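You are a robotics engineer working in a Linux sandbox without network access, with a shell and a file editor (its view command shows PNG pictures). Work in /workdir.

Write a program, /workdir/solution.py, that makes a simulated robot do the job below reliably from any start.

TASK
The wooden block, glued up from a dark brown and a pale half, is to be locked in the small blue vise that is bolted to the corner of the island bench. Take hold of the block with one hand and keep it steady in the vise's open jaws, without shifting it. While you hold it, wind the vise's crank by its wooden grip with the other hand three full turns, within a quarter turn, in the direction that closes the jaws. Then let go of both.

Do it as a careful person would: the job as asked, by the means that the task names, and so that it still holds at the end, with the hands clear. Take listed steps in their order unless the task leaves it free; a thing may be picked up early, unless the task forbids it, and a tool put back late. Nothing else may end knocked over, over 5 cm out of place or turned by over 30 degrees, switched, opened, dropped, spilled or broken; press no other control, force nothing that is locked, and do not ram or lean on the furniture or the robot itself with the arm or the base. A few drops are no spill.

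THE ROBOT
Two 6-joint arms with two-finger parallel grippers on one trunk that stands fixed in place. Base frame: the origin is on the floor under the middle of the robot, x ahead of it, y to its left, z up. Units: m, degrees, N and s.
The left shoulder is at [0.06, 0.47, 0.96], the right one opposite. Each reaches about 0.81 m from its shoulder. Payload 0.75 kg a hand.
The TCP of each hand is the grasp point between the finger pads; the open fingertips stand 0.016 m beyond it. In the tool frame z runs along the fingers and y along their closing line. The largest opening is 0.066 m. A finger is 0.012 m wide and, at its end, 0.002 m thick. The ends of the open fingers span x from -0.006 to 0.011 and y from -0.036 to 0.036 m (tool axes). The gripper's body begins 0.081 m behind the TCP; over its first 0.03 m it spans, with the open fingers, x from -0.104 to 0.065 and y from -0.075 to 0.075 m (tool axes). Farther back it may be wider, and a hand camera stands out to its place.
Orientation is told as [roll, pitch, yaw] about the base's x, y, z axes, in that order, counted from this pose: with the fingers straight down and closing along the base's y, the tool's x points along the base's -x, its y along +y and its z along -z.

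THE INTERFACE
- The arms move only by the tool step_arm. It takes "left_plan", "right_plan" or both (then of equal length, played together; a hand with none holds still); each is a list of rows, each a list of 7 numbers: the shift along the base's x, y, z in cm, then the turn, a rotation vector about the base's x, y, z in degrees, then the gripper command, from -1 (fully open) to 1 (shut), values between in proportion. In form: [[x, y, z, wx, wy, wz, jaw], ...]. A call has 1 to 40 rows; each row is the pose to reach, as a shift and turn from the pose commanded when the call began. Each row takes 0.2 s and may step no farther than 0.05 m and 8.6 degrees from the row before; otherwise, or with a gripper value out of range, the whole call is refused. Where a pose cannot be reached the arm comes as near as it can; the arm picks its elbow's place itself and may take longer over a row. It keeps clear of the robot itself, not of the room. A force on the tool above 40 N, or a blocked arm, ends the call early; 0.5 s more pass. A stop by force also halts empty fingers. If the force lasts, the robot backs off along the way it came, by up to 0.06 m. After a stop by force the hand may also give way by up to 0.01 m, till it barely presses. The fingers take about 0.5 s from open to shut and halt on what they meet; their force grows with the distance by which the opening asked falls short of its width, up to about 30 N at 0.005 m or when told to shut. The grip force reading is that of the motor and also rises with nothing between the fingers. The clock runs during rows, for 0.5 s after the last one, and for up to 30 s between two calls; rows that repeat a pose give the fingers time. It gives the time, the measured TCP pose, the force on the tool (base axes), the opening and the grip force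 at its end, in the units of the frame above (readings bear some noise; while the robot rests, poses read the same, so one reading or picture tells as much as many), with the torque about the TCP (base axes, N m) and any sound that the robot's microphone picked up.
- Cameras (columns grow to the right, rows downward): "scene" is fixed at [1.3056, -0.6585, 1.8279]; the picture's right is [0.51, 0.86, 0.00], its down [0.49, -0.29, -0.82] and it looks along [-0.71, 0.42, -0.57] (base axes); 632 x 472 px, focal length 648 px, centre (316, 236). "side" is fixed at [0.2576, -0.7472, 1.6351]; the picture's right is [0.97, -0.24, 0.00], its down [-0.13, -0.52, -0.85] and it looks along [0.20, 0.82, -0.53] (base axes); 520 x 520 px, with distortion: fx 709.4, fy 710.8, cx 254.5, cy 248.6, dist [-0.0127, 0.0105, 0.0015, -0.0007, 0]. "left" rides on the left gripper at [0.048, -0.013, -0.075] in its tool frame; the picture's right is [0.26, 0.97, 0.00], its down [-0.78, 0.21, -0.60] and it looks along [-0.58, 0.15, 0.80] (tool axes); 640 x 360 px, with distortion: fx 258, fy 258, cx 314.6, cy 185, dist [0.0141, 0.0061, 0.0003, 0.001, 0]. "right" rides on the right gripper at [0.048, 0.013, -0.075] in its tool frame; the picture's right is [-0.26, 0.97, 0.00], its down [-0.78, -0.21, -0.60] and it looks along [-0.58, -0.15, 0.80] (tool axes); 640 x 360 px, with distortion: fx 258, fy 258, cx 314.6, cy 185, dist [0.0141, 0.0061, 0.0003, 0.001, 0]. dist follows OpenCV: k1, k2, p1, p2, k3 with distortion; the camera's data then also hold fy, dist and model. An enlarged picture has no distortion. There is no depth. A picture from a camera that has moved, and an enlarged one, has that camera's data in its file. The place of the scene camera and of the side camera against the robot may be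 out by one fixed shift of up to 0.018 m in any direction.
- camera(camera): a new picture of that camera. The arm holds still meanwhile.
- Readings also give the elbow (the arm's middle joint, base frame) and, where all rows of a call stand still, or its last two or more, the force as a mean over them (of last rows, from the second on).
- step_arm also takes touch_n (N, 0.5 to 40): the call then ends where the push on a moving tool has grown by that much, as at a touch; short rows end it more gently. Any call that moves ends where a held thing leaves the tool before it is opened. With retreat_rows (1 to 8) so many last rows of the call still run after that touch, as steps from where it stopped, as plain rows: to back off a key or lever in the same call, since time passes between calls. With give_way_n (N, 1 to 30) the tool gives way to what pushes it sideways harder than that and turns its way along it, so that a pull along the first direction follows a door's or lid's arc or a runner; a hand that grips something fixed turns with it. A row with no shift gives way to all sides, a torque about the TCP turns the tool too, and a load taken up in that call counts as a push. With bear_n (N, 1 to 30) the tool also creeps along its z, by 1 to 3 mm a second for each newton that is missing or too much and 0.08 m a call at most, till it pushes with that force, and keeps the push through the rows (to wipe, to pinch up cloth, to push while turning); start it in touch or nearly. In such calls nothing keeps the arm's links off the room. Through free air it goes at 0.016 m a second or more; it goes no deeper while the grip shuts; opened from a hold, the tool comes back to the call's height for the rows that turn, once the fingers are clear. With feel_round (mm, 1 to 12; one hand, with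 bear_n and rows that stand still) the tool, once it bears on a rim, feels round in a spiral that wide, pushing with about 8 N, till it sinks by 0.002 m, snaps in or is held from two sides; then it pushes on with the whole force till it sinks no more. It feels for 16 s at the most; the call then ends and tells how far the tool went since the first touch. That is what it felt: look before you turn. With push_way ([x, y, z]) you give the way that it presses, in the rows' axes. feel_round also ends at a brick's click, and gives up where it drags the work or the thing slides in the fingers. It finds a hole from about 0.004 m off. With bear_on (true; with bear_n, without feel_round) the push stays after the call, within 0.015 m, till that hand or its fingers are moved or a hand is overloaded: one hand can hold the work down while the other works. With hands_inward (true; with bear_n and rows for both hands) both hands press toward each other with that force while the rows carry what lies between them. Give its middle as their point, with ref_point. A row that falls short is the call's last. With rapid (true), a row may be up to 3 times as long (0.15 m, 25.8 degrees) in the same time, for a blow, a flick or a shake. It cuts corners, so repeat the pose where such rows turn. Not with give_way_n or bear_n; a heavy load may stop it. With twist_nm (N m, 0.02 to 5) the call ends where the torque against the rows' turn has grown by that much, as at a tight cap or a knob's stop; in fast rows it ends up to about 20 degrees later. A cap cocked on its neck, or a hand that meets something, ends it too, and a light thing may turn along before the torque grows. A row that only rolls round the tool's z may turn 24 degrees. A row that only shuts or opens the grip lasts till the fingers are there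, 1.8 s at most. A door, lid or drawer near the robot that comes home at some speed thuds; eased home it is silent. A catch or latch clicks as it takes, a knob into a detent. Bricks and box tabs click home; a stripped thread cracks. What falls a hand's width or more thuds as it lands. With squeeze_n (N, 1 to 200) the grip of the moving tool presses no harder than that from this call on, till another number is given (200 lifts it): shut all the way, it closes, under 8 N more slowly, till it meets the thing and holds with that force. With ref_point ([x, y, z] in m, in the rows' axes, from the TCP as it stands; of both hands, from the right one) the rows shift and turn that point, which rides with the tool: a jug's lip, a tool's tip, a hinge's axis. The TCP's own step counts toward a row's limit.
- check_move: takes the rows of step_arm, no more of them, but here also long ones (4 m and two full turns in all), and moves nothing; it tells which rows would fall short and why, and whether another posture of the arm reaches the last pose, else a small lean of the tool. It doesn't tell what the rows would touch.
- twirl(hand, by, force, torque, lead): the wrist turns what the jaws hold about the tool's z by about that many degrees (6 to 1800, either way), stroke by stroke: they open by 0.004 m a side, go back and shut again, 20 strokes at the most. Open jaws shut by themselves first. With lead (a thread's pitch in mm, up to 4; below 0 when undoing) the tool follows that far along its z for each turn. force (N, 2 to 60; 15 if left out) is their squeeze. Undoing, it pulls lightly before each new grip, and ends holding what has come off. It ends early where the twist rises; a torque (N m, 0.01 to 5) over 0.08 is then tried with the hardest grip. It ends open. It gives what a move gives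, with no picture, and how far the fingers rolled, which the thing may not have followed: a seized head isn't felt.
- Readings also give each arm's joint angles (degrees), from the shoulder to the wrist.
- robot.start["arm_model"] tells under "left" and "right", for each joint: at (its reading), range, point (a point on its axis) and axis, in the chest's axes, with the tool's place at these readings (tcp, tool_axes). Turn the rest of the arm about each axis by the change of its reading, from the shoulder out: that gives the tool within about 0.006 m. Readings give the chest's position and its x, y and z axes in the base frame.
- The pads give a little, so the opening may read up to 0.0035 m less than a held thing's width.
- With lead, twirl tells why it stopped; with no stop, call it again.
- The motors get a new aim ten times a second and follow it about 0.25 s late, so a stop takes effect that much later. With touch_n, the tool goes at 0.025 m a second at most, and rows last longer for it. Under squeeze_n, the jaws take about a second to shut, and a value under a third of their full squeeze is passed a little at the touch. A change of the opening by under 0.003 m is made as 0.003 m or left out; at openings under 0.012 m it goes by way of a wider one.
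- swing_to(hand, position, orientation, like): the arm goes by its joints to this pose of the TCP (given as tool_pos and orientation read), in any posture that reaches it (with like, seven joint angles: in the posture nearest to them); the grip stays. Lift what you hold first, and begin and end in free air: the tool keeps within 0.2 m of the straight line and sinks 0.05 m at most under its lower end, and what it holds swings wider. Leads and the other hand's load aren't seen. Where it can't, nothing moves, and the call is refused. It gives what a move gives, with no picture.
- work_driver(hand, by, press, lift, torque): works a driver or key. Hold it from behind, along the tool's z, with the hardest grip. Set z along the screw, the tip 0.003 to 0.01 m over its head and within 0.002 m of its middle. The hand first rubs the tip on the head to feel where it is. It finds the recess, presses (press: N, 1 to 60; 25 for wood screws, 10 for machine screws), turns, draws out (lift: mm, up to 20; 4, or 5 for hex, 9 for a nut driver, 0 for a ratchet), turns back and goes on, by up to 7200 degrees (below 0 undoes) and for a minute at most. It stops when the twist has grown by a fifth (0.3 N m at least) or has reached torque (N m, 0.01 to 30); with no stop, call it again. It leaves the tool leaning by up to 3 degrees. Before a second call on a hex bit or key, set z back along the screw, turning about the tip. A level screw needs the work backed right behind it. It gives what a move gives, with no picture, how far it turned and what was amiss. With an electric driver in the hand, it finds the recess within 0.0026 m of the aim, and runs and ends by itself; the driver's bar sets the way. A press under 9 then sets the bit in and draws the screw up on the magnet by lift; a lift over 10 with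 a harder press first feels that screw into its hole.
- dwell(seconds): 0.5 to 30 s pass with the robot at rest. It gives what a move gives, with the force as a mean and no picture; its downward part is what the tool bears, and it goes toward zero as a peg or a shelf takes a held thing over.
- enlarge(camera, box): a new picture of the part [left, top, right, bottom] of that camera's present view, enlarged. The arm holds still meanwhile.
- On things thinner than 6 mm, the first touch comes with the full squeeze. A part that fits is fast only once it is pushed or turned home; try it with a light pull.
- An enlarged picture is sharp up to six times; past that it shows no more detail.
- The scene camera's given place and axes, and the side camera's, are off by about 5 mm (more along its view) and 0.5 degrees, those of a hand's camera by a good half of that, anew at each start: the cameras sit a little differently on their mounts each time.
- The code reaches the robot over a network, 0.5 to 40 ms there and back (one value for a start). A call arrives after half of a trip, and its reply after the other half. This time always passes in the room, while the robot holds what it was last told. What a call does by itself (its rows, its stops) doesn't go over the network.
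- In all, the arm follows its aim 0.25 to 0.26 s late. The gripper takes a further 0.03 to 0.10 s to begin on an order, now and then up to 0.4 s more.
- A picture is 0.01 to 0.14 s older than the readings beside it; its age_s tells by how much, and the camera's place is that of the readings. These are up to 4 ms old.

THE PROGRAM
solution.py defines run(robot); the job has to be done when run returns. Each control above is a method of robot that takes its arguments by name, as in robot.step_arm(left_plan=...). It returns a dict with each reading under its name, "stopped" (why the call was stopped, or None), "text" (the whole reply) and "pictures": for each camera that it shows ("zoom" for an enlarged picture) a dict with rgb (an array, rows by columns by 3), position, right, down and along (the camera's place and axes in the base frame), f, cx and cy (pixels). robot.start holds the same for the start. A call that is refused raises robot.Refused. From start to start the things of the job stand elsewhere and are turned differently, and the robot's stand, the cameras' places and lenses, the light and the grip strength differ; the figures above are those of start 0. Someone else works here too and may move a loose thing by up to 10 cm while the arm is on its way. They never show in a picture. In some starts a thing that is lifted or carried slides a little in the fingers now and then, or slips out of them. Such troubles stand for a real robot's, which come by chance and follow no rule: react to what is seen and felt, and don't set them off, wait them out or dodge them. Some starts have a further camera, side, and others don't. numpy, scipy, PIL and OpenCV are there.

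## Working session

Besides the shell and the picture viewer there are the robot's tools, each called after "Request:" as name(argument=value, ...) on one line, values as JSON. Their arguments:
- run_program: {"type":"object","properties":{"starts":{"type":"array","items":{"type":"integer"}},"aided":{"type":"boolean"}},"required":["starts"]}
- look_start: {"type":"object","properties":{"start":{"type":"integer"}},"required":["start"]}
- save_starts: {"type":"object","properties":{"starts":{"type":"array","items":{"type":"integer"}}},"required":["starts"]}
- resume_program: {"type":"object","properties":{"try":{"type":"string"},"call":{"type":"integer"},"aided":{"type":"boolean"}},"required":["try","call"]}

Start 0 reads:
time_s: 0.0
left_tool_pos: [0.3003, 0.4701, 1.1578]
left_orientation: [0.0, 0.5, 0.0]
left_force: [0.2, -0.5, 0.2]
left_moment: [-0.01, 0.03, 0.04]
left_finger_gap: 0.066
left_grasp_force: 0.1
left_joint angles: [-0.1, -19.2, 0.0, 90.8, 0.0, 108.9, -0.1]
left_elbow: [0.0172, 0.47, 1.2631]
right_tool_pos: [0.3005, -0.4702, 1.1578]
right_orientation: [0.0, 0.5, -0.2]
right_force: [0.5, -0.2, -0.4]
right_moment: [0.0, -0.05, 0.02]
right_finger_gap: 0.066
right_grasp_force: 0.0
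right_joint angles: [0.0, -19.2, 0.0, 90.8, 0.0, 108.9, 0.2]
right_elbow: [0.0181, -0.4698, 1.2628]
chest position: [0.0001, -0.0, 0.96]
chest axes: [[1.0, 0.0, 0.0], [0.0, 1.0, 0.0], [0.0, 0.0, 1.0]]
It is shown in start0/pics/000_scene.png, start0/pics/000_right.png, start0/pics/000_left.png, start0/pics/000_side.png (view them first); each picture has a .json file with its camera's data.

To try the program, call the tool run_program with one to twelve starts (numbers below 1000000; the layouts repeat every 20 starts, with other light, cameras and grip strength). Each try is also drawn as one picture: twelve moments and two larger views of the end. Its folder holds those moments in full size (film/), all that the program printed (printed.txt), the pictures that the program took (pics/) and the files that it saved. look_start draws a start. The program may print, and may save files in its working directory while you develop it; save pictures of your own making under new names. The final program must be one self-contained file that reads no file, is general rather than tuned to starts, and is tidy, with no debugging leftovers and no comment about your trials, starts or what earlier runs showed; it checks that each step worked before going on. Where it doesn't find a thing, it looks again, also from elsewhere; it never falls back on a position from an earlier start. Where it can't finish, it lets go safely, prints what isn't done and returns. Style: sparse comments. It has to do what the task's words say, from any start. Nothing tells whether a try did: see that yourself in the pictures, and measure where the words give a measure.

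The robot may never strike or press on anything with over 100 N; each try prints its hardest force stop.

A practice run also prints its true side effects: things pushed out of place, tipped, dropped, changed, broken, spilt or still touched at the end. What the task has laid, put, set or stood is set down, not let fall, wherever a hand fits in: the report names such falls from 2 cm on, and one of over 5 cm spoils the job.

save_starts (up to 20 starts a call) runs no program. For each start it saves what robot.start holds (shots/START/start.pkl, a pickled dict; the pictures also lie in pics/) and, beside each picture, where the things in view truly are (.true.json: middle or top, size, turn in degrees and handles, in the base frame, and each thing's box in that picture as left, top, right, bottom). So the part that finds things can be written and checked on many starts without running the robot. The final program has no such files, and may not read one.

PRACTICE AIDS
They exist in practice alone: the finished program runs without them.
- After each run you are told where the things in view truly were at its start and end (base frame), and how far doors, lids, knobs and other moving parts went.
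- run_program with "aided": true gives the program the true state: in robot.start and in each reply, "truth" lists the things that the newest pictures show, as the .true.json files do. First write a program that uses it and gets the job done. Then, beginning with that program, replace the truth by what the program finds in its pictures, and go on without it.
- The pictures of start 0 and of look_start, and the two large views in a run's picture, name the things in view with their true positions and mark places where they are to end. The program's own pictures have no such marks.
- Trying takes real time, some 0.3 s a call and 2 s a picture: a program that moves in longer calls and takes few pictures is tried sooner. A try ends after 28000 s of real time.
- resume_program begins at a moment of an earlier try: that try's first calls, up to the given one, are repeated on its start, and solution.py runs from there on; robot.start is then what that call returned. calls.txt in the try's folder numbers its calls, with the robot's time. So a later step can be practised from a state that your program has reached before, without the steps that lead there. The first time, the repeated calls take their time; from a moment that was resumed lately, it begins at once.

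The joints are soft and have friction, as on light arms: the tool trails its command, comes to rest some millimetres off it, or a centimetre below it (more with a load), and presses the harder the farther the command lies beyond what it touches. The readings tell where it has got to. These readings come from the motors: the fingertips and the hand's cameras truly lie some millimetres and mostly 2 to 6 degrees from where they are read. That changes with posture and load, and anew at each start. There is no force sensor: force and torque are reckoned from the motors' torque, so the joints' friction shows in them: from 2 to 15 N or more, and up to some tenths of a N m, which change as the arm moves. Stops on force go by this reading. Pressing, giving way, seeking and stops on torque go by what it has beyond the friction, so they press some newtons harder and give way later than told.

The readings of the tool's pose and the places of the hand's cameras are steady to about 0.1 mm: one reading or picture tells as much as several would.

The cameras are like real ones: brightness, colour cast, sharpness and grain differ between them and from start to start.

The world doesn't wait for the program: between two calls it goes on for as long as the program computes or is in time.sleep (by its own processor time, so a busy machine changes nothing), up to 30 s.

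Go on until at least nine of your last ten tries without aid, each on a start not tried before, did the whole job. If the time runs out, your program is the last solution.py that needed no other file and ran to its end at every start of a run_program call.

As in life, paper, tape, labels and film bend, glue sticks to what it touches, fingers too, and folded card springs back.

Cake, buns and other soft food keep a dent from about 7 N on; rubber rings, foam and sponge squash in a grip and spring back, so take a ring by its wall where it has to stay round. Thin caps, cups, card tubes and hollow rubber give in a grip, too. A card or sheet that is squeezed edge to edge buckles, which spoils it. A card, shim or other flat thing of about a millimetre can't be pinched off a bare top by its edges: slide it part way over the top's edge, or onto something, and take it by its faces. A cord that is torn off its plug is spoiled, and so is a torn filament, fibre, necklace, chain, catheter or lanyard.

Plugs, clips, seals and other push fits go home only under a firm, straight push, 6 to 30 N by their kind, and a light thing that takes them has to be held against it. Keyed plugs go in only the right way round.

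```bash
cd /workdir; ls -laR . | head -60; cat start0/pics/*.json; nproc; python3 --version
```

```text
.:
total 16
drwxr-xr-x  4 agent agent 4096 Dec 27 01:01 .
drwxr-xr-x 22 root  root  4096 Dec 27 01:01 ..
drwxr-xr-x  2 agent agent 4096 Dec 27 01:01 pics
drwxr-xr-x  3 agent agent 4096 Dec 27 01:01 start0

./pics:
total 8
drwxr-xr-x 2 agent agent 4096 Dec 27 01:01 .
drwxr-xr-x 4 agent agent 4096 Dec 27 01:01 ..

./start0:
total 12
drwxr-xr-x 3 agent agent 4096 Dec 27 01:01 .
drwxr-xr-x 4 agent agent 4096 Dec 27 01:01 ..
drwxr-xr-x 2 agent agent 4096 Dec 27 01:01 pics

./start0/pics:
total 1528
drwxr-xr-x 2 agent agent   4096 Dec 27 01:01 .
drwxr-xr-x 3 agent agent   4096 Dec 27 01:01 ..
-rw-r--r-- 1 agent agent    273 Jan  1  1970 000_left.json
-rw-r--r-- 1 agent agent 345808 Jan  1  1970 000_left.png
-rw-r--r-- 1 agent agent    276 Jan  1  1970 000_right.json
-rw-r--r-- 1 agent agent 267100 Jan  1  1970 000_right.png
-rw-r--r-- 1 agent agent    198 Jan  1  1970 000_scene.json
-rw-r--r-- 1 agent agent 529525 Jan  1  1970 000_scene.png
-rw-r--r-- 1 agent agent    278 Jan  1  1970 000_side.json
-rw-r--r-- 1 agent agent 385840 Jan  1  1970 000_side.png
{"position": [0.2528, 0.4573, 1.2325], "right": [-0.2571, 0.9664, 0.0012], "down": [0.7801, 0.2067, 0.5905], "along": [0.5704, 0.1528, -0.807], "f": 258.0, "cx": 314.6, "cy": 185.0, "fy": 258.0, "dist": [0.0141, 0.0061, 0.0003, 0.001, 0], "model": "radial", "age_s": 0.022}{"position": [0.2522, -0.4575, 1.2333], "right": [0.2588, 0.966, -0.0017], "down": [0.7799, -0.2079, 0.5904], "along": [0.5699, -0.1541, -0.8071], "f": 258.0, "cx": 314.6, "cy": 185.0, "fy": 258.0, "dist": [0.0141, 0.0061, 0.0003, 0.001, 0], "model": "radial", "age_s": 0.044}{"position": [1.3056, -0.6585, 1.8279], "right": [0.5074, 0.8617, 0.0], "down": [0.4874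, -0.2869, -0.8247], "along": [-0.7107, 0.4184, -0.5656], "f": 648.4, "cx": 316.0, "cy": 236.0, "age_s": 0.031}{"position": [0.2576, -0.7472, 1.6351], "right": [0.9712, -0.2381, 0.0], "down": [-0.1264, -0.5156, -0.8475], "along": [0.2018, 0.8231, -0.5308], "f": 709.4, "cx": 254.5, "cy": 248.6, "fy": 710.8, "dist": [-0.0127, 0.0105, 0.0015, -0.0007, 0], "model": "radial", "age_s": 0.043}2
Python 3.13.15
```

View /workdir/start0/pics/000_scene.png

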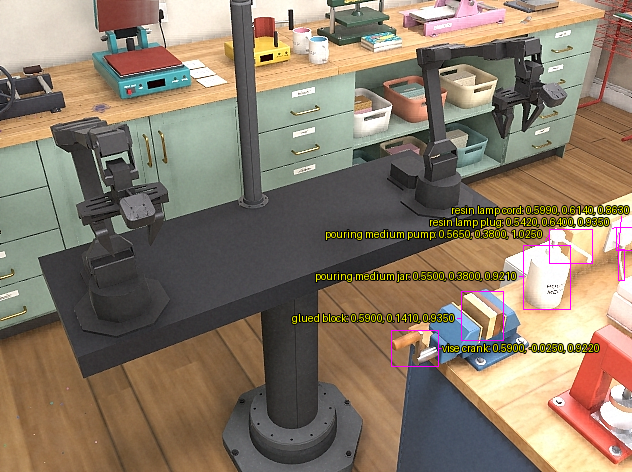

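View /workdir/start0/pics/000_side.png

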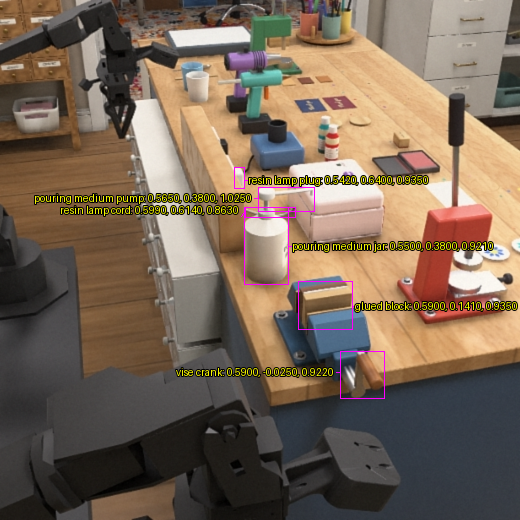

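View /workdir/start0/pics/000_left.png

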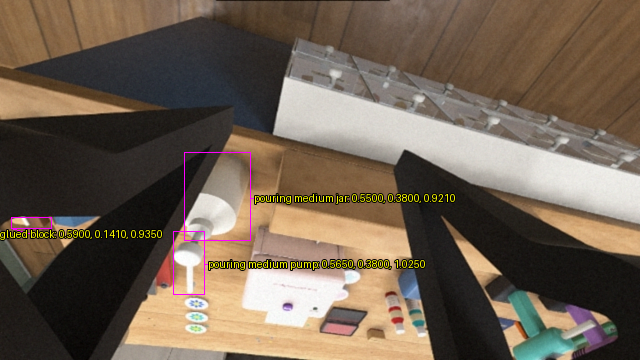

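View /workdir/start0/pics/000_right.png

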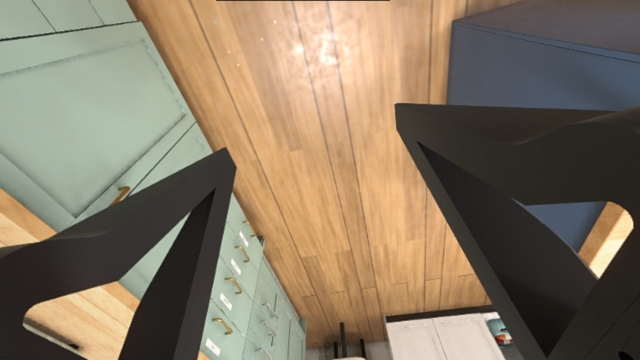

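Request:
save_starts(starts=[0,1,2,3,4,5,6,7,8,9,10,11,12,13,14,15,16,17,18,19])

```text
shots/0: start.pkl, pics/000_scene.true.json, pics/000_right.true.json, pics/000_left.true.json, pics/000_side.true.json
shots/1: start.pkl, pics/000_scene.true.json, pics/000_right.true.json, pics/000_left.true.json, pics/000_side.true.json
shots/2: start.pkl, pics/000_scene.true.json, pics/000_right.true.json, pics/000_left.true.json, pics/000_side.true.json
shots/3: start.pkl, pics/000_scene.true.json, pics/000_right.true.json, pics/000_left.true.json, pics/000_side.true.json
shots/4: start.pkl, pics/000_scene.true.json, pics/000_right.true.json, pics/000_left.true.json, pics/000_side.true.json
shots/5: start.pkl, pics/000_scene.true.json, pics/000_right.true.json, pics/000_left.true.json, pics/000_side.true.json
shots/6: start.pkl, pics/000_scene.true.json, pics/000_right.true.json, pics/000_left.true.json, pics/000_side.true.json
shots/7: start.pkl, pics/000_scene.true.json, pics/000_right.true.json, pics/000_left.true.json, pics/000_side.true.json
shots/8: start.pkl, pics/000_scene.true.json, pics/000_right.true.json, pics/000_left.true.json, pics/000_side.true.json
shots/9: start.pkl, pics/000_scene.true.json, pics/000_right.true.json, pics/000_left.true.json, pics/000_side.true.json
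shots/10: start.pkl, pics/000_scene.true.json, pics/000_right.true.json, pics/000_left.true.json, pics/000_side.true.json
shots/11: start.pkl, pics/000_scene.true.json, pics/000_right.true.json, pics/000_left.true.json, pics/000_side.true.json
shots/12: start.pkl, pics/000_scene.true.json, pics/000_right.true.json, pics/000_left.true.json, pics/000_side.true.json
shots/13: start.pkl, pics/000_scene.true.json, pics/000_right.true.json, pics/000_left.true.json, pics/000_side.true.json
shots/14: start.pkl, pics/000_scene.true.json, pics/000_right.true.json, pics/000_left.true.json, pics/000_side.true.json
shots/15: start.pkl, pics/000_scene.true.json, pics/000_right.true.json, pics/000_left.true.json, pics/000_side.true.json
shots/16: start.pkl, pics/000_scene.true.json, pics/000_right.true.json, pics/000_left.true.json, pics/000_side.true.json
shots/17: start.pkl, pics/000_scene.true.json, pics/000_right.true.json, pics/000_left.true.json, pics/000_side.true.json
shots/18: start.pkl, pics/000_scene.true.json, pics/000_right.true.json, pics/000_left.true.json, pics/000_side.true.json
shots/19: start.pkl, pics/000_scene.true.json, pics/000_right.true.json, pics/000_left.true.json, pics/000_side.true.json
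```

```bash
cd /workdir; ls shots/0 shots/0/pics; for f in shots/0/pics/*.true.json; do echo $f; cat $f; echo; done; python3 -c "
import pickle,pprint
d=pickle.load(open('shots/0/start.pkl','rb'))
for k,v in d.items():
    if k=='pictures':
        for c,p in v.items(): print(c,{a:(b if a!='rgb' else b.shape) for a,b in p.items()})
    else: print(k); pprint.pprint(v,width=200)
"; pip list 2>/dev/null
```

```text
shots/0:
pics
start.pkl

shots/0/pics:
000_left.json
000_left.png
000_left.true.json
000_right.json
000_right.png
000_right.true.json
000_scene.json
000_scene.png
000_scene.true.json
000_side.json
000_side.png
000_side.true.json
shots/0/pics/000_left.true.json
{"time_s": 0.0, "things": [{"name": "glued block", "centre": [0.59, 0.141, 0.935], "size": [0.08, 0.036, 0.06], "yaw": 0.0, "tilt": 0, "foot_top_z": [0.905, 0.965], "box": [11, 217, 51, 228]}, {"name": "vise crank", "centre": [0.59, -0.025, 0.922], "handles": [[0.59, -0.057, 0.958]], "moves": "turns", "axis": [0.0, 1.0, 0.0], "pivot": [0.59, 0.0, 0.89], "now": 0.0, "shut_open": [0.0, 1800.0]}, {"name": "pouring medium pump", "centre": [0.565, 0.38, 1.025], "handles": [[0.55, 0.38, 1.036]], "moves": "slides", "axis": [0.0, 0.0, -1.0], "now": -0.0, "shut_open": [0.0, 0.013], "box": [173, 231, 204, 294]}, {"name": "pouring medium jar", "centre": [0.55, 0.38, 0.921], "size": [0.084, 0.084, 0.142], "yaw": 90.0, "tilt": 0, "foot_top_z": [0.85, 0.992], "box": [184, 152, 250, 240]}, {"name": "resin lamp plug", "centre": [0.542, 0.64, 0.935], "size": [0.036, 0.04, 0.043], "yaw": 90.0, "tilt": 90, "foot_top_z": [0.915, 0.955]}, {"name": "resin lamp cord", "centre": [0.599, 0.614, 0.863], "corners": [[0.555, 0.642, 0.87], [0.552, 0.638, 0.891], [0.667, 0.58, 0.875], [0.667, 0.58, 0.875]], "top_z": 0.905}]}
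shots/0/pics/000_right.true.json
{"time_s": 0.0, "things": [{"name": "glued block", "centre": [0.59, 0.141, 0.935], "size": [0.08, 0.036, 0.06], "yaw": 0.0, "tilt": 0, "foot_top_z": [0.905, 0.965]}, {"name": "vise crank", "centre": [0.59, -0.025, 0.922], "handles": [[0.59, -0.057, 0.958]], "moves": "turns", "axis": [0.0, 1.0, 0.0], "pivot": [0.59, 0.0, 0.89], "now": 0.0, "shut_open": [0.0, 1800.0]}, {"name": "pouring medium pump", "centre": [0.565, 0.38, 1.025], "handles": [[0.55, 0.38, 1.036]], "moves": "slides", "axis": [0.0, 0.0, -1.0], "now": -0.0, "shut_open": [0.0, 0.013]}, {"name": "pouring medium jar", "centre": [0.55, 0.38, 0.921], "size": [0.084, 0.084, 0.142], "yaw": 90.0, "tilt": 0, "foot_top_z": [0.85, 0.992]}, {"name": "resin lamp plug", "centre": [0.542, 0.64, 0.935], "size": [0.036, 0.04, 0.043], "yaw": 90.0, "tilt": 90, "foot_top_z": [0.915, 0.955]}, {"name": "resin lamp cord", "centre": [0.599, 0.614, 0.863], "corners": [[0.555, 0.642, 0.87], [0.552, 0.638, 0.891], [0.667, 0.58, 0.875], [0.667, 0.58, 0.875]], "top_z": 0.905}]}
shots/0/pics/000_scene.true.json
{"time_s": 0.0, "things": [{"name": "glued block", "centre": [0.59, 0.141, 0.935], "size": [0.08, 0.036, 0.06], "yaw": 0.0, "tilt": 0, "foot_top_z": [0.905, 0.965], "box": [461, 291, 503, 340]}, {"name": "vise crank", "centre": [0.59, -0.025, 0.922], "handles": [[0.59, -0.057, 0.958]], "moves": "turns", "axis": [0.0, 1.0, 0.0], "pivot": [0.59, 0.0, 0.89], "now": 0.0, "shut_open": [0.0, 1800.0], "box": [391, 330, 438, 366]}, {"name": "pouring medium pump", "centre": [0.565, 0.38, 1.025], "handles": [[0.55, 0.38, 1.036]], "moves": "slides", "axis": [0.0, 0.0, -1.0], "now": -0.0, "shut_open": [0.0, 0.013], "box": [549, 229, 592, 263]}, {"name": "pouring medium jar", "centre": [0.55, 0.38, 0.921], "size":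 [0.084, 0.084, 0.142], "yaw": 90.0, "tilt": 0, "foot_top_z": [0.85, 0.992], "box": [523, 245, 570, 309]}, {"name": "resin lamp plug", "centre": [0.542, 0.64, 0.935], "size": [0.036, 0.04, 0.043], "yaw": 90.0, "tilt": 90, "foot_top_z": [0.915, 0.955], "box": [616, 227, 632, 250]}, {"name": "resin lamp cord", "centre": [0.599, 0.614, 0.863], "corners": [[0.555, 0.642, 0.87], [0.552, 0.638, 0.891], [0.667, 0.58, 0.875], [0.667, 0.58, 0.875]], "top_z": 0.905, "box": [618, 249, 624, 280]}]}
shots/0/pics/000_side.true.json
{"time_s": 0.0, "things": [{"name": "glued block", "centre": [0.59, 0.141, 0.935], "size": [0.08, 0.036, 0.06], "yaw": 0.0, "tilt": 0, "foot_top_z": [0.905, 0.965], "box": [298, 281, 352, 329]}, {"name": "vise crank", "centre": [0.59, -0.025, 0.922], "handles": [[0.59, -0.057, 0.958]], "moves": "turns", "axis": [0.0, 1.0, 0.0], "pivot": [0.59, 0.0, 0.89], "now": 0.0, "shut_open": [0.0, 1800.0], "box": [340, 351, 384, 398]}, {"name": "pouring medium pump", "centre": [0.565, 0.38, 1.025], "handles": [[0.55, 0.38, 1.036]], "moves": "slides", "axis": [0.0, 0.0, -1.0], "now": -0.0, "shut_open": [0.0, 0.013], "box": [258, 187, 314, 211]}, {"name": "pouring medium jar", "centre": [0.55, 0.38, 0.921], "size": [0.084, 0.084, 0.142], "yaw": 90.0, "tilt": 0, "foot_top_z": [0.85, 0.992], "box": [244, 207, 288, 284]}, {"name": "resin lamp plug", "centre": [0.542, 0.64, 0.935], "size": [0.036, 0.04, 0.043], "yaw": 90.0, "tilt": 90, "foot_top_z": [0.915, 0.955], "box": [234, 167, 244, 188]}, {"name": "resin lamp cord", "centre": [0.599, 0.614, 0.863], "corners": [[0.555, 0.642, 0.87], [0.552, 0.638, 0.891], [0.667, 0.58, 0.875], [0.667, 0.58, 0.875]], "top_z": 0.905, "box": [245, 207, 295, 217]}]}
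stopped
None
text
('time_s: 0.0\n'
 'left_tool_pos: [0.3003, 0.4701, 1.1578]\n'
 'left_orientation: [0.0, 0.5, 0.0]\n'
 'left_force: [0.2, -0.5, 0.2]\n'
 'left_moment: [-0.01, 0.03, 0.04]\n'
 'left_finger_gap: 0.066\n'
 'left_grasp_force: 0.1\n'
 'left_joint angles: [-0.1, -19.2, 0.0, 90.8, 0.0, 108.9, -0.1]\n'
 'left_elbow: [0.0172, 0.47, 1.2631]\n'
 'right_tool_pos: [0.3005, -0.4702, 1.1578]\n'
 'right_orientation: [0.0, 0.5, -0.2]\n'
 'right_force: [0.5, -0.2, -0.4]\n'
 'right_moment: [0.0, -0.05, 0.02]\n'
 'right_finger_gap: 0.066\n'
 'right_grasp_force: 0.0\n'
 'right_joint angles: [0.0, -19.2, 0.0, 90.8, 0.0, 108.9, 0.2]\n'
 'right_elbow: [0.0181, -0.4698, 1.2628]\n'
 'chest position: [0.0001, -0.0, 0.96]\n'
 'chest axes: [[1.0, 0.0, 0.0], [0.0, 1.0, 0.0], [0.0, 0.0, 1.0]]')
time_s
0.0
left_tool_pos
[0.3003, 0.4701, 1.1578]
left_orientation
[0.0, 0.5, 0.0]
left_force
[0.2, -0.5, 0.2]
left_moment
[-0.01, 0.03, 0.04]
left_finger_gap
0.066
left_grasp_force
0.1
left_joint angles
[-0.1, -19.2, 0.0, 90.8, 0.0, 108.9, -0.1]
left_elbow
[0.0172, 0.47, 1.2631]
right_tool_pos
[0.3005, -0.4702, 1.1578]
right_orientation
[0.0, 0.5, -0.2]
right_force
[0.5, -0.2, -0.4]
right_moment
[0.0, -0.05, 0.02]
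right_finger_gap
0.066
right_grasp_force
0.0
right_joint angles
[0.0, -19.2, 0.0, 90.8, 0.0, 108.9, 0.2]
right_elbow
[0.0181, -0.4698, 1.2628]
chest position
[0.0001, -0.0, 0.96]
chest axes
[[1.0, 0.0, 0.0], [0.0, 1.0, 0.0], [0.0, 0.0, 1.0]]
scene {'position': array([ 1.3056, -0.6585,  1.8279]), 'right': array([0.5074, 0.8617, 0.    ]), 'down': array([ 0.4874, -0.2869, -0.8247]), 'along': array([-0.7107,  0.4184, -0.5656]), 'f': 648.4, 'cx': 316.0, 'cy': 236.0, 'age_s': 0.031, 'rgb': (472, 632, 3)}
right {'position': array([ 0.2522, -0.4575,  1.2333]), 'right': array([ 0.2588,  0.966 , -0.0017]), 'down': array([ 0.7799, -0.2079,  0.5904]), 'along': array([ 0.5699, -0.1541, -0.8071]), 'f': 258.0, 'cx': 314.6, 'cy': 185.0, 'fy': 258.0, 'dist': array([0.0141, 0.0061, 0.0003, 0.001 , 0.    ]), 'model': 'radial', 'age_s': 0.044, 'rgb': (360, 640, 3)}
left {'position': array([0.2528, 0.4573, 1.2325]), 'right': array([-0.2571,  0.9664,  0.0012]), 'down': array([0.7801, 0.2067, 0.5905]), 'along': array([ 0.5704,  0.1528, -0.807 ]), 'f': 258.0, 'cx': 314.6, 'cy': 185.0, 'fy': 258.0, 'dist': array([0.0141, 0.0061, 0.0003, 0.001 , 0.    ]), 'model': 'radial', 'age_s': 0.022, 'rgb': (360, 640, 3)}
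side {'position': array([ 0.2576, -0.7472,  1.6351]), 'right': array([ 0.9712, -0.2381,  0.    ]), 'down': array([-0.1264, -0.5156, -0.8475]), 'along': array([ 0.2018,  0.8231, -0.5308]), 'f': 709.4, 'cx': 254.5, 'cy': 248.6, 'fy': 710.8, 'dist': array([-0.0127,  0.0105,  0.0015, -0.0007,  0.    ]), 'model': 'radial', 'age_s': 0.043, 'rgb': (520, 520, 3)}
arm_model
{'left': {'at': [-0.06, -19.24, 0.0, 90.82, 0.05, 108.92, -0.08],
          'axis': [[0.0, 0.0, -1.0], [-0.001, 1.0, 0.0], [0.0, 0.0, 0.0], [-0.001, 1.0, 0.0], [-0.9488, -0.0009, -0.316], [-0.0007, 1.0, -0.0008], [0.0088, 0.0008, 1.0]],
          'point': [[0.06, 0.47, -0.048], [0.06, 0.47, 0.0], [0.06, 0.47, 0.0], [0.0174, 0.47, 0.3029], [0.2071, 0.4701, 0.3661], [0.302, 0.4702, 0.3977], [0.3011, 0.4702, 0.2929]],
          'range': [[-175.0, 175.0], [-104.0, 70.0], [0.0, 0.0], [2.0, 178.0], [-175.0, 175.0], [-105.0, 126.0], [-175.0, 175.0]],
          'slides': [False, False, False, False, False, False, False],
          'tcp': [0.3003, 0.4701, 0.1979],
          'tool_axes': [[-1.0, -0.0002, 0.008], [-0.0002, 1.0, -0.0008], [-0.008, -0.0008, -1.0]]},
 'right': {'at': [-0.03, -19.21, 0.0, 90.8, 0.03, 108.91, 0.16],
           'axis': [[0.0, 0.0, 1.0], [0.0005, 1.0, 0.0], [0.0, 0.0, 0.0], [0.0005, 1.0, 0.0], [0.9488, -0.0005, 0.3158], [0.0004, 1.0, 0.0005], [-0.0089, 0.0005, -1.0]],
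           'point': [[0.06, -0.47, -0.0481], [0.06, -0.47, 0.0], [0.06, -0.47, 0.0], [0.0175, -0.47, 0.3029], [0.2073, -0.4701, 0.366], [0.3022, -0.4701, 0.3976], [0.3012, -0.4701, 0.2929]],
           'range': [[-175.0, 175.0], [-104.0, 70.0], [0.0, 0.0], [2.0, 178.0], [-175.0, 175.0], [-105.0, 126.0], [-175.0, 175.0]],
           'slides': [False, False, False, False, False, False, False],
           'tcp': [0.3005, -0.47, 0.1979],
           'tool_axes': [[-1.0, 0.0039, 0.0081], [0.0039, 1.0, 0.0004], [-0.0081, 0.0005, -1.0]]}}
```

```bash
cd /workdir; python3 -c "
import pickle,json,numpy as np
for s in range(20):
    d=pickle.load(open(f'shots/{s}/start.pkl','rb'))
    t=json.load(open(f'shots/{s}/pics/000_scene.true.json'))
    print('---',s,list(d['pictures']),d['left_tool_pos'],d['right_tool_pos'],d['chest position'], d['pictures']['scene']['position'], d['pictures']['scene']['f'],d['pictures']['scene']['rgb'].shape)
    for th in t['things']:
        if th['name'] in('glued block','vise crank'): print('  ',th)
        else: print('     ',th['name'],th['centre'],th.get('size'))
"; python3 -c "import cv2,scipy,numpy;print(cv2.__version__,scipy.__version__,numpy.__version__)"; python3 -c "import matplotlib"; free -g
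```

```text
--- 0 ['scene', 'right', 'left', 'side'] [0.3003, 0.4701, 1.1578] [0.3005, -0.4702, 1.1578] [0.0001, -0.0, 0.96] [ 1.3056 -0.6585  1.8279] 648.4 (472, 632, 3)
   {'name': 'glued block', 'centre': [0.59, 0.141, 0.935], 'size': [0.08, 0.036, 0.06], 'yaw': 0.0, 'tilt': 0, 'foot_top_z': [0.905, 0.965], 'box': [461, 291, 503, 340]}
   {'name': 'vise crank', 'centre': [0.59, -0.025, 0.922], 'handles': [[0.59, -0.057, 0.958]], 'moves': 'turns', 'axis': [0.0, 1.0, 0.0], 'pivot': [0.59, 0.0, 0.89], 'now': 0.0, 'shut_open': [0.0, 1800.0], 'box': [391, 330, 438, 366]}
      pouring medium pump [0.565, 0.38, 1.025] None
      pouring medium jar [0.55, 0.38, 0.921] [0.084, 0.084, 0.142]
      resin lamp plug [0.542, 0.64, 0.935] [0.036, 0.04, 0.043]
      resin lamp cord [0.599, 0.614, 0.863] None
--- 1 ['scene', 'right', 'left', 'side'] [0.2548, 0.657, 1.1769] [0.3005, -0.4701, 1.1583] [0.0001, -0.0001, 0.9601] [ 1.2703 -0.012   1.6777] 505.6 (472, 632, 3)
   {'name': 'glued block', 'centre': [0.54, 0.141, 0.935], 'size': [0.08, 0.036, 0.06], 'yaw': 0.0, 'tilt': 0, 'foot_top_z': [0.905, 0.965], 'box': [356, 312, 381, 362]}
   {'name': 'vise crank', 'centre': [0.54, -0.025, 0.922], 'handles': [[0.54, -0.057, 0.958]], 'moves': 'turns', 'axis': [0.0, 1.0, 0.0], 'pivot': [0.54, 0.0, 0.89], 'now': 0.0, 'shut_open': [0.0, 1800.0], 'box': [256, 328, 312, 363]}
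      resin lamp plug [0.492, 0.64, 0.935] [0.036, 0.04, 0.043]
      pouring medium pump [0.515, 0.38, 1.025] None
      resin lamp cord [0.549, 0.614, 0.863] None
--- 2 ['scene', 'right', 'left', 'side'] [0.3003, 0.4698, 1.1792] [0.2667, -0.1146, 1.1832] [0.0, -0.0001, 0.96] [0.3099 0.6724 1.6974] 648.4 (472, 632, 3)
   {'name': 'glued block', 'centre': [0.54, 0.141, 0.935], 'size': [0.08, 0.036, 0.06], 'yaw': 0.0, 'tilt': 0, 'foot_top_z': [0.905, 0.965], 'box': [189, 375, 255, 421]}
   {'name': 'vise crank', 'centre': [0.54, -0.025, 0.922], 'handles': [[0.54, -0.057, 0.958]], 'moves': 'turns', 'axis': [0.0, 1.0, 0.0], 'pivot': [0.54, 0.0, 0.89], 'now': 0.0, 'shut_open': [0.0, 1800.0], 'box': [242, 276, 266, 350]}
      pouring medium pump [0.515, 0.38, 1.025] None
      pouring medium jar [0.5, 0.38, 0.921] [0.084, 0.084, 0.142]
      resin lamp plug [0.492, 0.64, 0.935] [0.036, 0.04, 0.043]
      vise jaw [0.54, 0.066, 0.917] None
      resin lamp cord [0.549, 0.614, 0.863] None
--- 3 ['scene', 'right', 'left', 'side'] [0.3007, 0.4704, 1.1584] [0.2619, -0.1249, 1.1836] [0.0, 0.0001, 0.9598] [0.9389 0.5084 1.5892] 624.1 (472, 632, 3)
   {'name': 'glued block', 'centre': [0.54, 0.141, 0.935], 'size': [0.08, 0.036, 0.06], 'yaw': 0.0, 'tilt': 0, 'foot_top_z': [0.905, 0.965], 'box': [203, 364, 263, 446]}
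   {'name': 'vise crank', 'centre': [0.54, -0.025, 0.922], 'handles': [[0.54, -0.057, 0.958]], 'moves': 'turns', 'axis': [0.0, 1.0, 0.0], 'pivot': [0.54, 0.0, 0.89], 'now': 0.0, 'shut_open': [0.0, 1800.0], 'box': [103, 324, 169, 396]}
      pouring medium pump [0.515, 0.38, 1.025] None
      pouring medium jar [0.5, 0.38, 0.921] [0.084, 0.084, 0.142]
      resin lamp cord [0.549, 0.614, 0.863] None
      vise jaw [0.54, 0.066, 0.917] None
--- 4 ['scene', 'right', 'left', 'side'] [0.2544, 0.6572, 1.1741] [0.2619, -0.1247, 1.184] [0.0001, -0.0001, 0.9602] [0.9417 0.7534 1.5931] 546.9 (472, 632, 3)
   {'name': 'glued block', 'centre': [0.54, 0.141, 0.935], 'size': [0.08, 0.036, 0.06], 'yaw': 0.0, 'tilt': 0, 'foot_top_z': [0.905, 0.965], 'box': [143, 337, 195, 396]}
   {'name': 'vise crank', 'centre': [0.54, -0.025, 0.922], 'handles': [[0.54, -0.057, 0.958]], 'moves': 'turns', 'axis': [0.0, 1.0, 0.0], 'pivot': [0.54, 0.0, 0.89], 'now': 0.0, 'shut_open': [0.0, 1800.0], 'box': [88, 302, 131, 357]}
      resin lamp plug [0.492, 0.64, 0.935] [0.036, 0.04, 0.043]
      pouring medium pump [0.515, 0.38, 1.025] None
      vise jaw [0.54, 0.066, 0.917] None
      resin lamp cord [0.549, 0.614, 0.863] None
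--- 5 ['scene', 'right', 'left', 'side'] [0.3003, 0.4701, 1.1588] [0.2611, -0.1263, 1.1838] [0.0002, 0.0001, 0.9602] [0.6445 0.7752 1.5839] 648.4 (472, 632, 3)
   {'name': 'glued block', 'centre': [0.59, 0.141, 0.935], 'size': [0.08, 0.036, 0.06], 'yaw': 0.0, 'tilt': 0, 'foot_top_z': [0.905, 0.965], 'box': [142, 357, 208, 399]}
   {'name': 'vise crank', 'centre': [0.59, -0.025, 0.922], 'handles': [[0.59, -0.057, 0.958]], 'moves': 'turns', 'axis': [0.0, 1.0, 0.0], 'pivot': [0.59, 0.0, 0.89], 'now': 0.0, 'shut_open': [0.0, 1800.0], 'box': [138, 279, 168, 349]}
      pouring medium pump [0.565, 0.38, 1.025] None
      pouring medium jar [0.55, 0.38, 0.921] [0.084, 0.084, 0.142]
--- 6 ['scene', 'right', 'left', 'side'] [0.2549, 0.6568, 1.1786] [0.3008, -0.4702, 1.1581] [0.0001, -0.0001, 0.9599] [ 1.1891 -0.1464  1.7443] 510.0 (472, 632, 3)
   {'name': 'glued block', 'centre': [0.54, 0.141, 0.935], 'size': [0.08, 0.036, 0.06], 'yaw': 0.0, 'tilt': 0, 'foot_top_z': [0.905, 0.965], 'box': [369, 311, 399, 361]}
   {'name': 'vise crank', 'centre': [0.54, -0.025, 0.922], 'handles': [[0.54, -0.057, 0.958]], 'moves': 'turns', 'axis': [0.0, 1.0, 0.0], 'pivot': [0.54, 0.0, 0.89], 'now': 0.0, 'shut_open': [0.0, 1800.0], 'box': [274, 336, 329, 368]}
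      resin lamp plug [0.492, 0.64, 0.935] [0.036, 0.04, 0.043]
      pouring medium pump [0.515, 0.38, 1.025] None
      resin lamp cord [0.549, 0.614, 0.863] None
--- 7 ['scene', 'right', 'left', 'side'] [0.2553, 0.6566, 1.177] [0.3006, -0.4704, 1.1582] [0.0, 0.0001, 0.9601] [ 1.0335 -0.5433  1.6685] 616.5 (472, 632, 3)
   {'name': 'glued block', 'centre': [0.59, 0.141, 0.935], 'size': [0.08, 0.036, 0.06], 'yaw': 0.0, 'tilt': 0, 'foot_top_z': [0.905, 0.965], 'box': [480, 317, 535, 379]}
   {'name': 'vise crank', 'centre': [0.59, -0.025, 0.922], 'handles': [[0.59, -0.057, 0.958]], 'moves': 'turns', 'axis': [0.0, 1.0, 0.0], 'pivot': [0.59, 0.0, 0.89], 'now': 0.0, 'shut_open': [0.0, 1800.0], 'box': [400, 373, 456, 416]}
      resin lamp plug [0.542, 0.64, 0.935] [0.036, 0.04, 0.043]
      paint mixer plug [0.542, 0.81, 0.935] [0.036, 0.04, 0.043]
      pouring medium pump [0.565, 0.38, 1.025] None
--- 8 ['scene', 'right', 'left', 'side'] [0.2697, 0.1074, 1.1831] [0.267, -0.1145, 1.1827] [-0.0, 0.0001, 0.9599] [0.8328 0.3227 1.5934] 546.7 (472, 632, 3)
   {'name': 'glued block', 'centre': [0.54, 0.141, 0.935], 'size': [0.08, 0.036, 0.06], 'yaw': 0.0, 'tilt': 0, 'foot_top_z': [0.905, 0.965], 'box': [312, 364, 371, 446]}
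   {'name': 'vise crank', 'centre': [0.54, -0.025, 0.922], 'handles': [[0.54, -0.057, 0.958]], 'moves': 'turns', 'axis': [0.0, 1.0, 0.0], 'pivot': [0.54, 0.0, 0.89], 'now': 0.0, 'shut_open': [0.0, 1800.0], 'box': [210, 307, 275, 380]}
      vise jaw [0.54, 0.066, 0.917] None
      pouring medium pump [0.515, 0.38, 1.025] None
      pouring medium jar [0.5, 0.38, 0.921] [0.084, 0.084, 0.142]
--- 9 ['scene', 'right', 'left', 'side'] [0.2689, 0.1099, 1.1834] [0.3005, -0.4704, 1.1583] [-0.0002, -0.0001, 0.9602] [0.6254 0.2693 1.7911] 488.2 (472, 632, 3)
   {'name': 'glued block', 'centre': [0.54, 0.141, 0.935], 'size': [0.08, 0.036, 0.06], 'yaw': 0.0, 'tilt': 0, 'foot_top_z': [0.905, 0.965], 'box': [280, 375, 330, 426]}
   {'name': 'vise crank', 'centre': [0.54, -0.025, 0.922], 'handles': [[0.54, -0.057, 0.958]], 'moves': 'turns', 'axis': [0.0, 1.0, 0.0], 'pivot': [0.54, 0.0, 0.89], 'now': 0.0, 'shut_open': [0.0, 1800.0], 'box': [225, 298, 270, 358]}
      vise jaw [0.54, 0.066, 0.917] None
      pouring medium pump [0.515, 0.38, 1.025] None
      pouring medium jar [0.5, 0.38, 0.921] [0.084, 0.084, 0.142]
--- 10 ['scene', 'right', 'left', 'side'] [0.2535, 0.1425, 1.1835] [0.2584, -0.1326, 1.1842] [-0.0001, 0.0, 0.96] [0.9185 0.2038 1.5717] 565.6 (472, 632, 3)
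   {'name': 'glued block', 'centre': [0.54, 0.141, 0.935], 'size': [0.08, 0.036, 0.06], 'yaw': 0.0, 'tilt': 0, 'foot_top_z': [0.905, 0.965], 'box': [342, 374, 390, 462]}
   {'name': 'vise crank', 'centre': [0.54, -0.025, 0.922], 'handles': [[0.54, -0.057, 0.958]], 'moves': 'turns', 'axis': [0.0, 1.0, 0.0], 'pivot': [0.54, 0.0, 0.89], 'now': 0.0, 'shut_open': [0.0, 1800.0], 'box': [200, 348, 281, 416]}
      pouring medium pump [0.515, 0.38, 1.025] None
      vise jaw [0.54, 0.066, 0.917] None
      pouring medium jar [0.5, 0.38, 0.921] [0.084, 0.084, 0.142]
--- 11 ['scene', 'right', 'left', 'side'] [0.2552, 0.6568, 1.1766] [0.3006, -0.4696, 1.1588] [-0.0, -0.0, 0.96] [0.1462 0.9084 1.665 ] 498.7 (472, 632, 3)
   {'name': 'glued block', 'centre': [0.54, 0.141, 0.935], 'size': [0.08, 0.036, 0.06], 'yaw': 0.0, 'tilt': 0, 'foot_top_z': [0.905, 0.965], 'box': [233, 239, 274, 272]}
   {'name': 'vise crank', 'centre': [0.54, -0.025, 0.922], 'handles': [[0.54, -0.057, 0.958]], 'moves': 'turns', 'axis': [0.0, 1.0, 0.0], 'pivot': [0.54, 0.0, 0.89], 'now': 0.0, 'shut_open': [0.0, 1800.0], 'box': [273, 191, 291, 235]}
      resin lamp plug [0.492, 0.64, 0.935] [0.036, 0.04, 0.043]
      pouring medium pump [0.515, 0.38, 1.025] None
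      resin lamp cord [0.549, 0.614, 0.863] None
--- 12 ['scene', 'right', 'left', 'side'] [0.3001, 0.4704, 1.1792] [0.2631, -0.1222, 1.1836] [0.0001, 0.0001, 0.96] [0.3624 0.6188 1.7477] 648.4 (472, 632, 3)
   {'name': 'glued block', 'centre': [0.54, 0.141, 0.935], 'size': [0.08, 0.036, 0.06], 'yaw': 0.0, 'tilt': 0, 'foot_top_z': [0.905, 0.965], 'box': [200, 370, 262, 406]}
   {'name': 'vise crank', 'centre': [0.54, -0.025, 0.922], 'handles': [[0.54, -0.057, 0.958]], 'moves': 'turns', 'axis': [0.0, 1.0, 0.0], 'pivot': [0.54, 0.0, 0.89], 'now': 0.0, 'shut_open': [0.0, 1800.0], 'box': [243, 266, 263, 339]}
      pouring medium pump [0.515, 0.38, 1.025] None
      pouring medium jar [0.5, 0.38, 0.921] [0.084, 0.084, 0.142]
      resin lamp plug [0.492, 0.64, 0.935] [0.036, 0.04, 0.043]
      vise jaw [0.54, 0.066, 0.917] None
      resin lamp cord [0.549, 0.614, 0.863] None
--- 13 ['scene', 'right', 'left', 'side'] [0.2694, 0.1078, 1.1826] [0.2687, -0.1096, 1.183] [-0.0001, -0.0001, 0.9602] [ 1.0329 -0.6013  1.6786] 648.4 (472, 632, 3)
   {'name': 'glued block', 'centre': [0.54, 0.141, 0.935], 'size': [0.08, 0.036, 0.06], 'yaw': 0.0, 'tilt': 0, 'foot_top_z': [0.905, 0.965], 'box': [386, 274, 435, 329]}
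   {'name': 'vise crank', 'centre': [0.54, -0.025, 0.922], 'handles': [[0.54, -0.057, 0.958]], 'moves': 'turns', 'axis': [0.0, 1.0, 0.0], 'pivot': [0.54, 0.0, 0.89], 'now': 0.0, 'shut_open': [0.0, 1800.0], 'box': [318, 331, 371, 374]}
      vise jaw [0.54, 0.066, 0.917] None
      pouring medium pump [0.515, 0.38, 1.025] None
      pouring medium jar [0.5, 0.38, 0.921] [0.084, 0.084, 0.142]
--- 14 ['scene', 'right', 'left', 'side'] [0.2701, 0.1078, 1.183] [0.3008, -0.4694, 1.1583] [0.0002, 0.0001, 0.96] [0.4288 0.3259 1.7826] 518.9 (472, 632, 3)
   {'name': 'glued block', 'centre': [0.54, 0.141, 0.935], 'size': [0.08, 0.036, 0.06], 'yaw': 0.0, 'tilt': 0, 'foot_top_z': [0.905, 0.965], 'box': [219, 398, 274, 427]}
   {'name': 'vise crank', 'centre': [0.54, -0.025, 0.922], 'handles': [[0.54, -0.057, 0.958]], 'moves': 'turns', 'axis': [0.0, 1.0, 0.0], 'pivot': [0.54, 0.0, 0.89], 'now': 0.0, 'shut_open': [0.0, 1800.0], 'box': [243, 280, 260, 350]}
      vise jaw [0.54, 0.066, 0.917] None
      pouring medium pump [0.515, 0.38, 1.025] None
--- 15 ['scene', 'right', 'left', 'side'] [0.2548, 0.6566, 1.1768] [0.3005, -0.4703, 1.1588] [-0.0001, 0.0001, 0.9601] [0.3568 0.9813 1.6205] 648.4 (472, 632, 3)
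   {'name': 'glued block', 'centre': [0.54, 0.141, 0.935], 'size': [0.08, 0.036, 0.06], 'yaw': 0.0, 'tilt': 0, 'foot_top_z': [0.905, 0.965], 'box': [223, 350, 276, 382]}
   {'name': 'vise crank', 'centre': [0.54, -0.025, 0.922], 'handles': [[0.54, -0.057, 0.958]], 'moves': 'turns', 'axis': [0.0, 1.0, 0.0], 'pivot': [0.54, 0.0, 0.89], 'now': 0.0, 'shut_open': [0.0, 1800.0], 'box': [259, 284, 274, 338]}
      pouring medium pump [0.515, 0.38, 1.025] None
      resin lamp cord [0.549, 0.614, 0.863] None
--- 16 ['scene', 'right', 'left', 'side'] [0.3005, 0.4707, 1.1577] [0.3006, -0.4701, 1.1582] [-0.0, 0.0, 0.9598] [ 1.0377 -0.7638  1.9479] 648.4 (472, 632, 3)
   {'name': 'glued block', 'centre': [0.54, 0.141, 0.935], 'size': [0.08, 0.036, 0.06], 'yaw': 0.0, 'tilt': 0, 'foot_top_z': [0.905, 0.965], 'box': [443, 287, 485, 333]}
   {'name': 'vise crank', 'centre': [0.54, -0.025, 0.922], 'handles': [[0.54, -0.057, 0.958]], 'moves': 'turns', 'axis': [0.0, 1.0, 0.0], 'pivot': [0.54, 0.0, 0.89], 'now': 0.0, 'shut_open': [0.0, 1800.0], 'box': [391, 337, 430, 369]}
      pouring medium pump [0.515, 0.38, 1.025] None
      pouring medium jar [0.5, 0.38, 0.921] [0.084, 0.084, 0.142]
      resin lamp plug [0.492, 0.64, 0.935] [0.036, 0.04, 0.043]
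      resin lamp cord [0.549, 0.614, 0.863] None
--- 17 ['scene', 'right', 'left', 'side'] [0.2925, 0.2002, 1.1843] [0.3004, -0.4701, 1.1585] [0.0001, -0.0001, 0.9598] [ 1.3831 -0.4302  1.7583] 648.4 (472, 632, 3)
   {'name': 'glued block', 'centre': [0.54, 0.191, 0.935], 'size': [0.08, 0.036, 0.06], 'yaw': 0.0, 'tilt': 0, 'foot_top_z': [0.905, 0.965], 'box': [469, 299, 508, 350]}
   {'name': 'vise crank', 'centre': [0.54, 0.025, 0.922], 'handles': [[0.54, -0.007, 0.958]], 'moves': 'turns', 'axis': [0.0, 1.0, 0.0], 'pivot': [0.54, 0.05, 0.89], 'now': 0.0, 'shut_open': [0.0, 1800.0], 'box': [381, 326, 434, 364]}
      pouring medium pump [0.515, 0.43, 1.025] None
      vise jaw [0.54, 0.116, 0.917] None
      pouring medium jar [0.5, 0.43, 0.921] [0.084, 0.084, 0.142]
--- 18 ['scene', 'right', 'left', 'side'] [0.2551, 0.6569, 1.1781] [0.3004, -0.4703, 1.1586] [-0.0002, 0.0001, 0.96] [-0.3722  0.8666  1.9307] 648.4 (472, 632, 3)
   {'name': 'glued block', 'centre': [0.54, 0.141, 0.935], 'size': [0.08, 0.036, 0.06], 'yaw': 0.0, 'tilt': 0, 'foot_top_z': [0.905, 0.965], 'box': [254, 249, 289, 290]}
   {'name': 'vise crank', 'centre': [0.54, -0.025, 0.922], 'handles': [[0.54, -0.057, 0.958]], 'moves': 'turns', 'axis': [0.0, 1.0, 0.0], 'pivot': [0.54, 0.0, 0.89], 'now': 0.0, 'shut_open': [0.0, 1800.0], 'box': [309, 219, 341, 263]}
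      resin lamp plug [0.492, 0.64, 0.935] [0.036, 0.04, 0.043]
      paint mixer plug [0.492, 0.81, 0.935] [0.036, 0.04, 0.043]
      pouring medium pump [0.515, 0.38, 1.025] None
      resin lamp cord [0.549, 0.614, 0.863] None
--- 19 ['scene', 'right', 'left', 'side'] [0.2528, 0.1428, 1.1846] [0.2683, -0.1112, 1.183] [0.0, -0.0002, 0.9599] [ 0.9692 -0.1245  1.5149] 639.7 (472, 632, 3)
   {'name': 'glued block', 'centre': [0.54, 0.141, 0.935], 'size': [0.08, 0.036, 0.06], 'yaw': 0.0, 'tilt': 0, 'foot_top_z': [0.905, 0.965], 'box': [395, 351, 457, 445]}
   {'name': 'vise crank', 'centre': [0.54, -0.025, 0.922], 'handles': [[0.54, -0.057, 0.958]], 'moves': 'turns', 'axis': [0.0, 1.0, 0.0], 'pivot': [0.54, 0.0, 0.89], 'now': 0.0, 'shut_open': [0.0, 1800.0], 'box': [227, 408, 330, 466]}
      pouring medium pump [0.515, 0.38, 1.025] None
      vise jaw [0.54, 0.066, 0.917] None
      pouring medium jar [0.5, 0.38, 0.921] [0.084, 0.084, 0.142]
4.12.0 1.16.1 2.3.5
               total        used        free      shared  buff/cache   available
Mem:               3           0           3           0           0           3
Swap:              0           0           0Traceback (most recent call last):
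  File "<string>", line 1, in <module>
    import matplotlib
ModuleNotFoundError: No module named 'matplotlib'
```

```bash
cd /workdir; mkdir -p dev; python3 -c "
import pickle,json,numpy as np,cv2
ims=[]
for s in range(20):
    d=pickle.load(open(f'shots/{s}/start.pkl','rb'))
    im=d['pictures']['scene']['rgb'][:,:,::-1].copy()
    im=cv2.resize(im,(480,360),interpolation=cv2.INTER_AREA)
    cv2.putText(im,str(s),(5,25),0,0.9,(0,0,255),2)
    ims.append(im)
cv2.imwrite('dev/m0.png',np.vstack([np.hstack(ims[i*4:i*4+4]) for i in range(3)]))
cv2.imwrite('dev/m1.png',np.vstack([np.hstack(ims[12+i*4:12+i*4+4]) for i in range(2)]))
"
```

```text
(no output)
```

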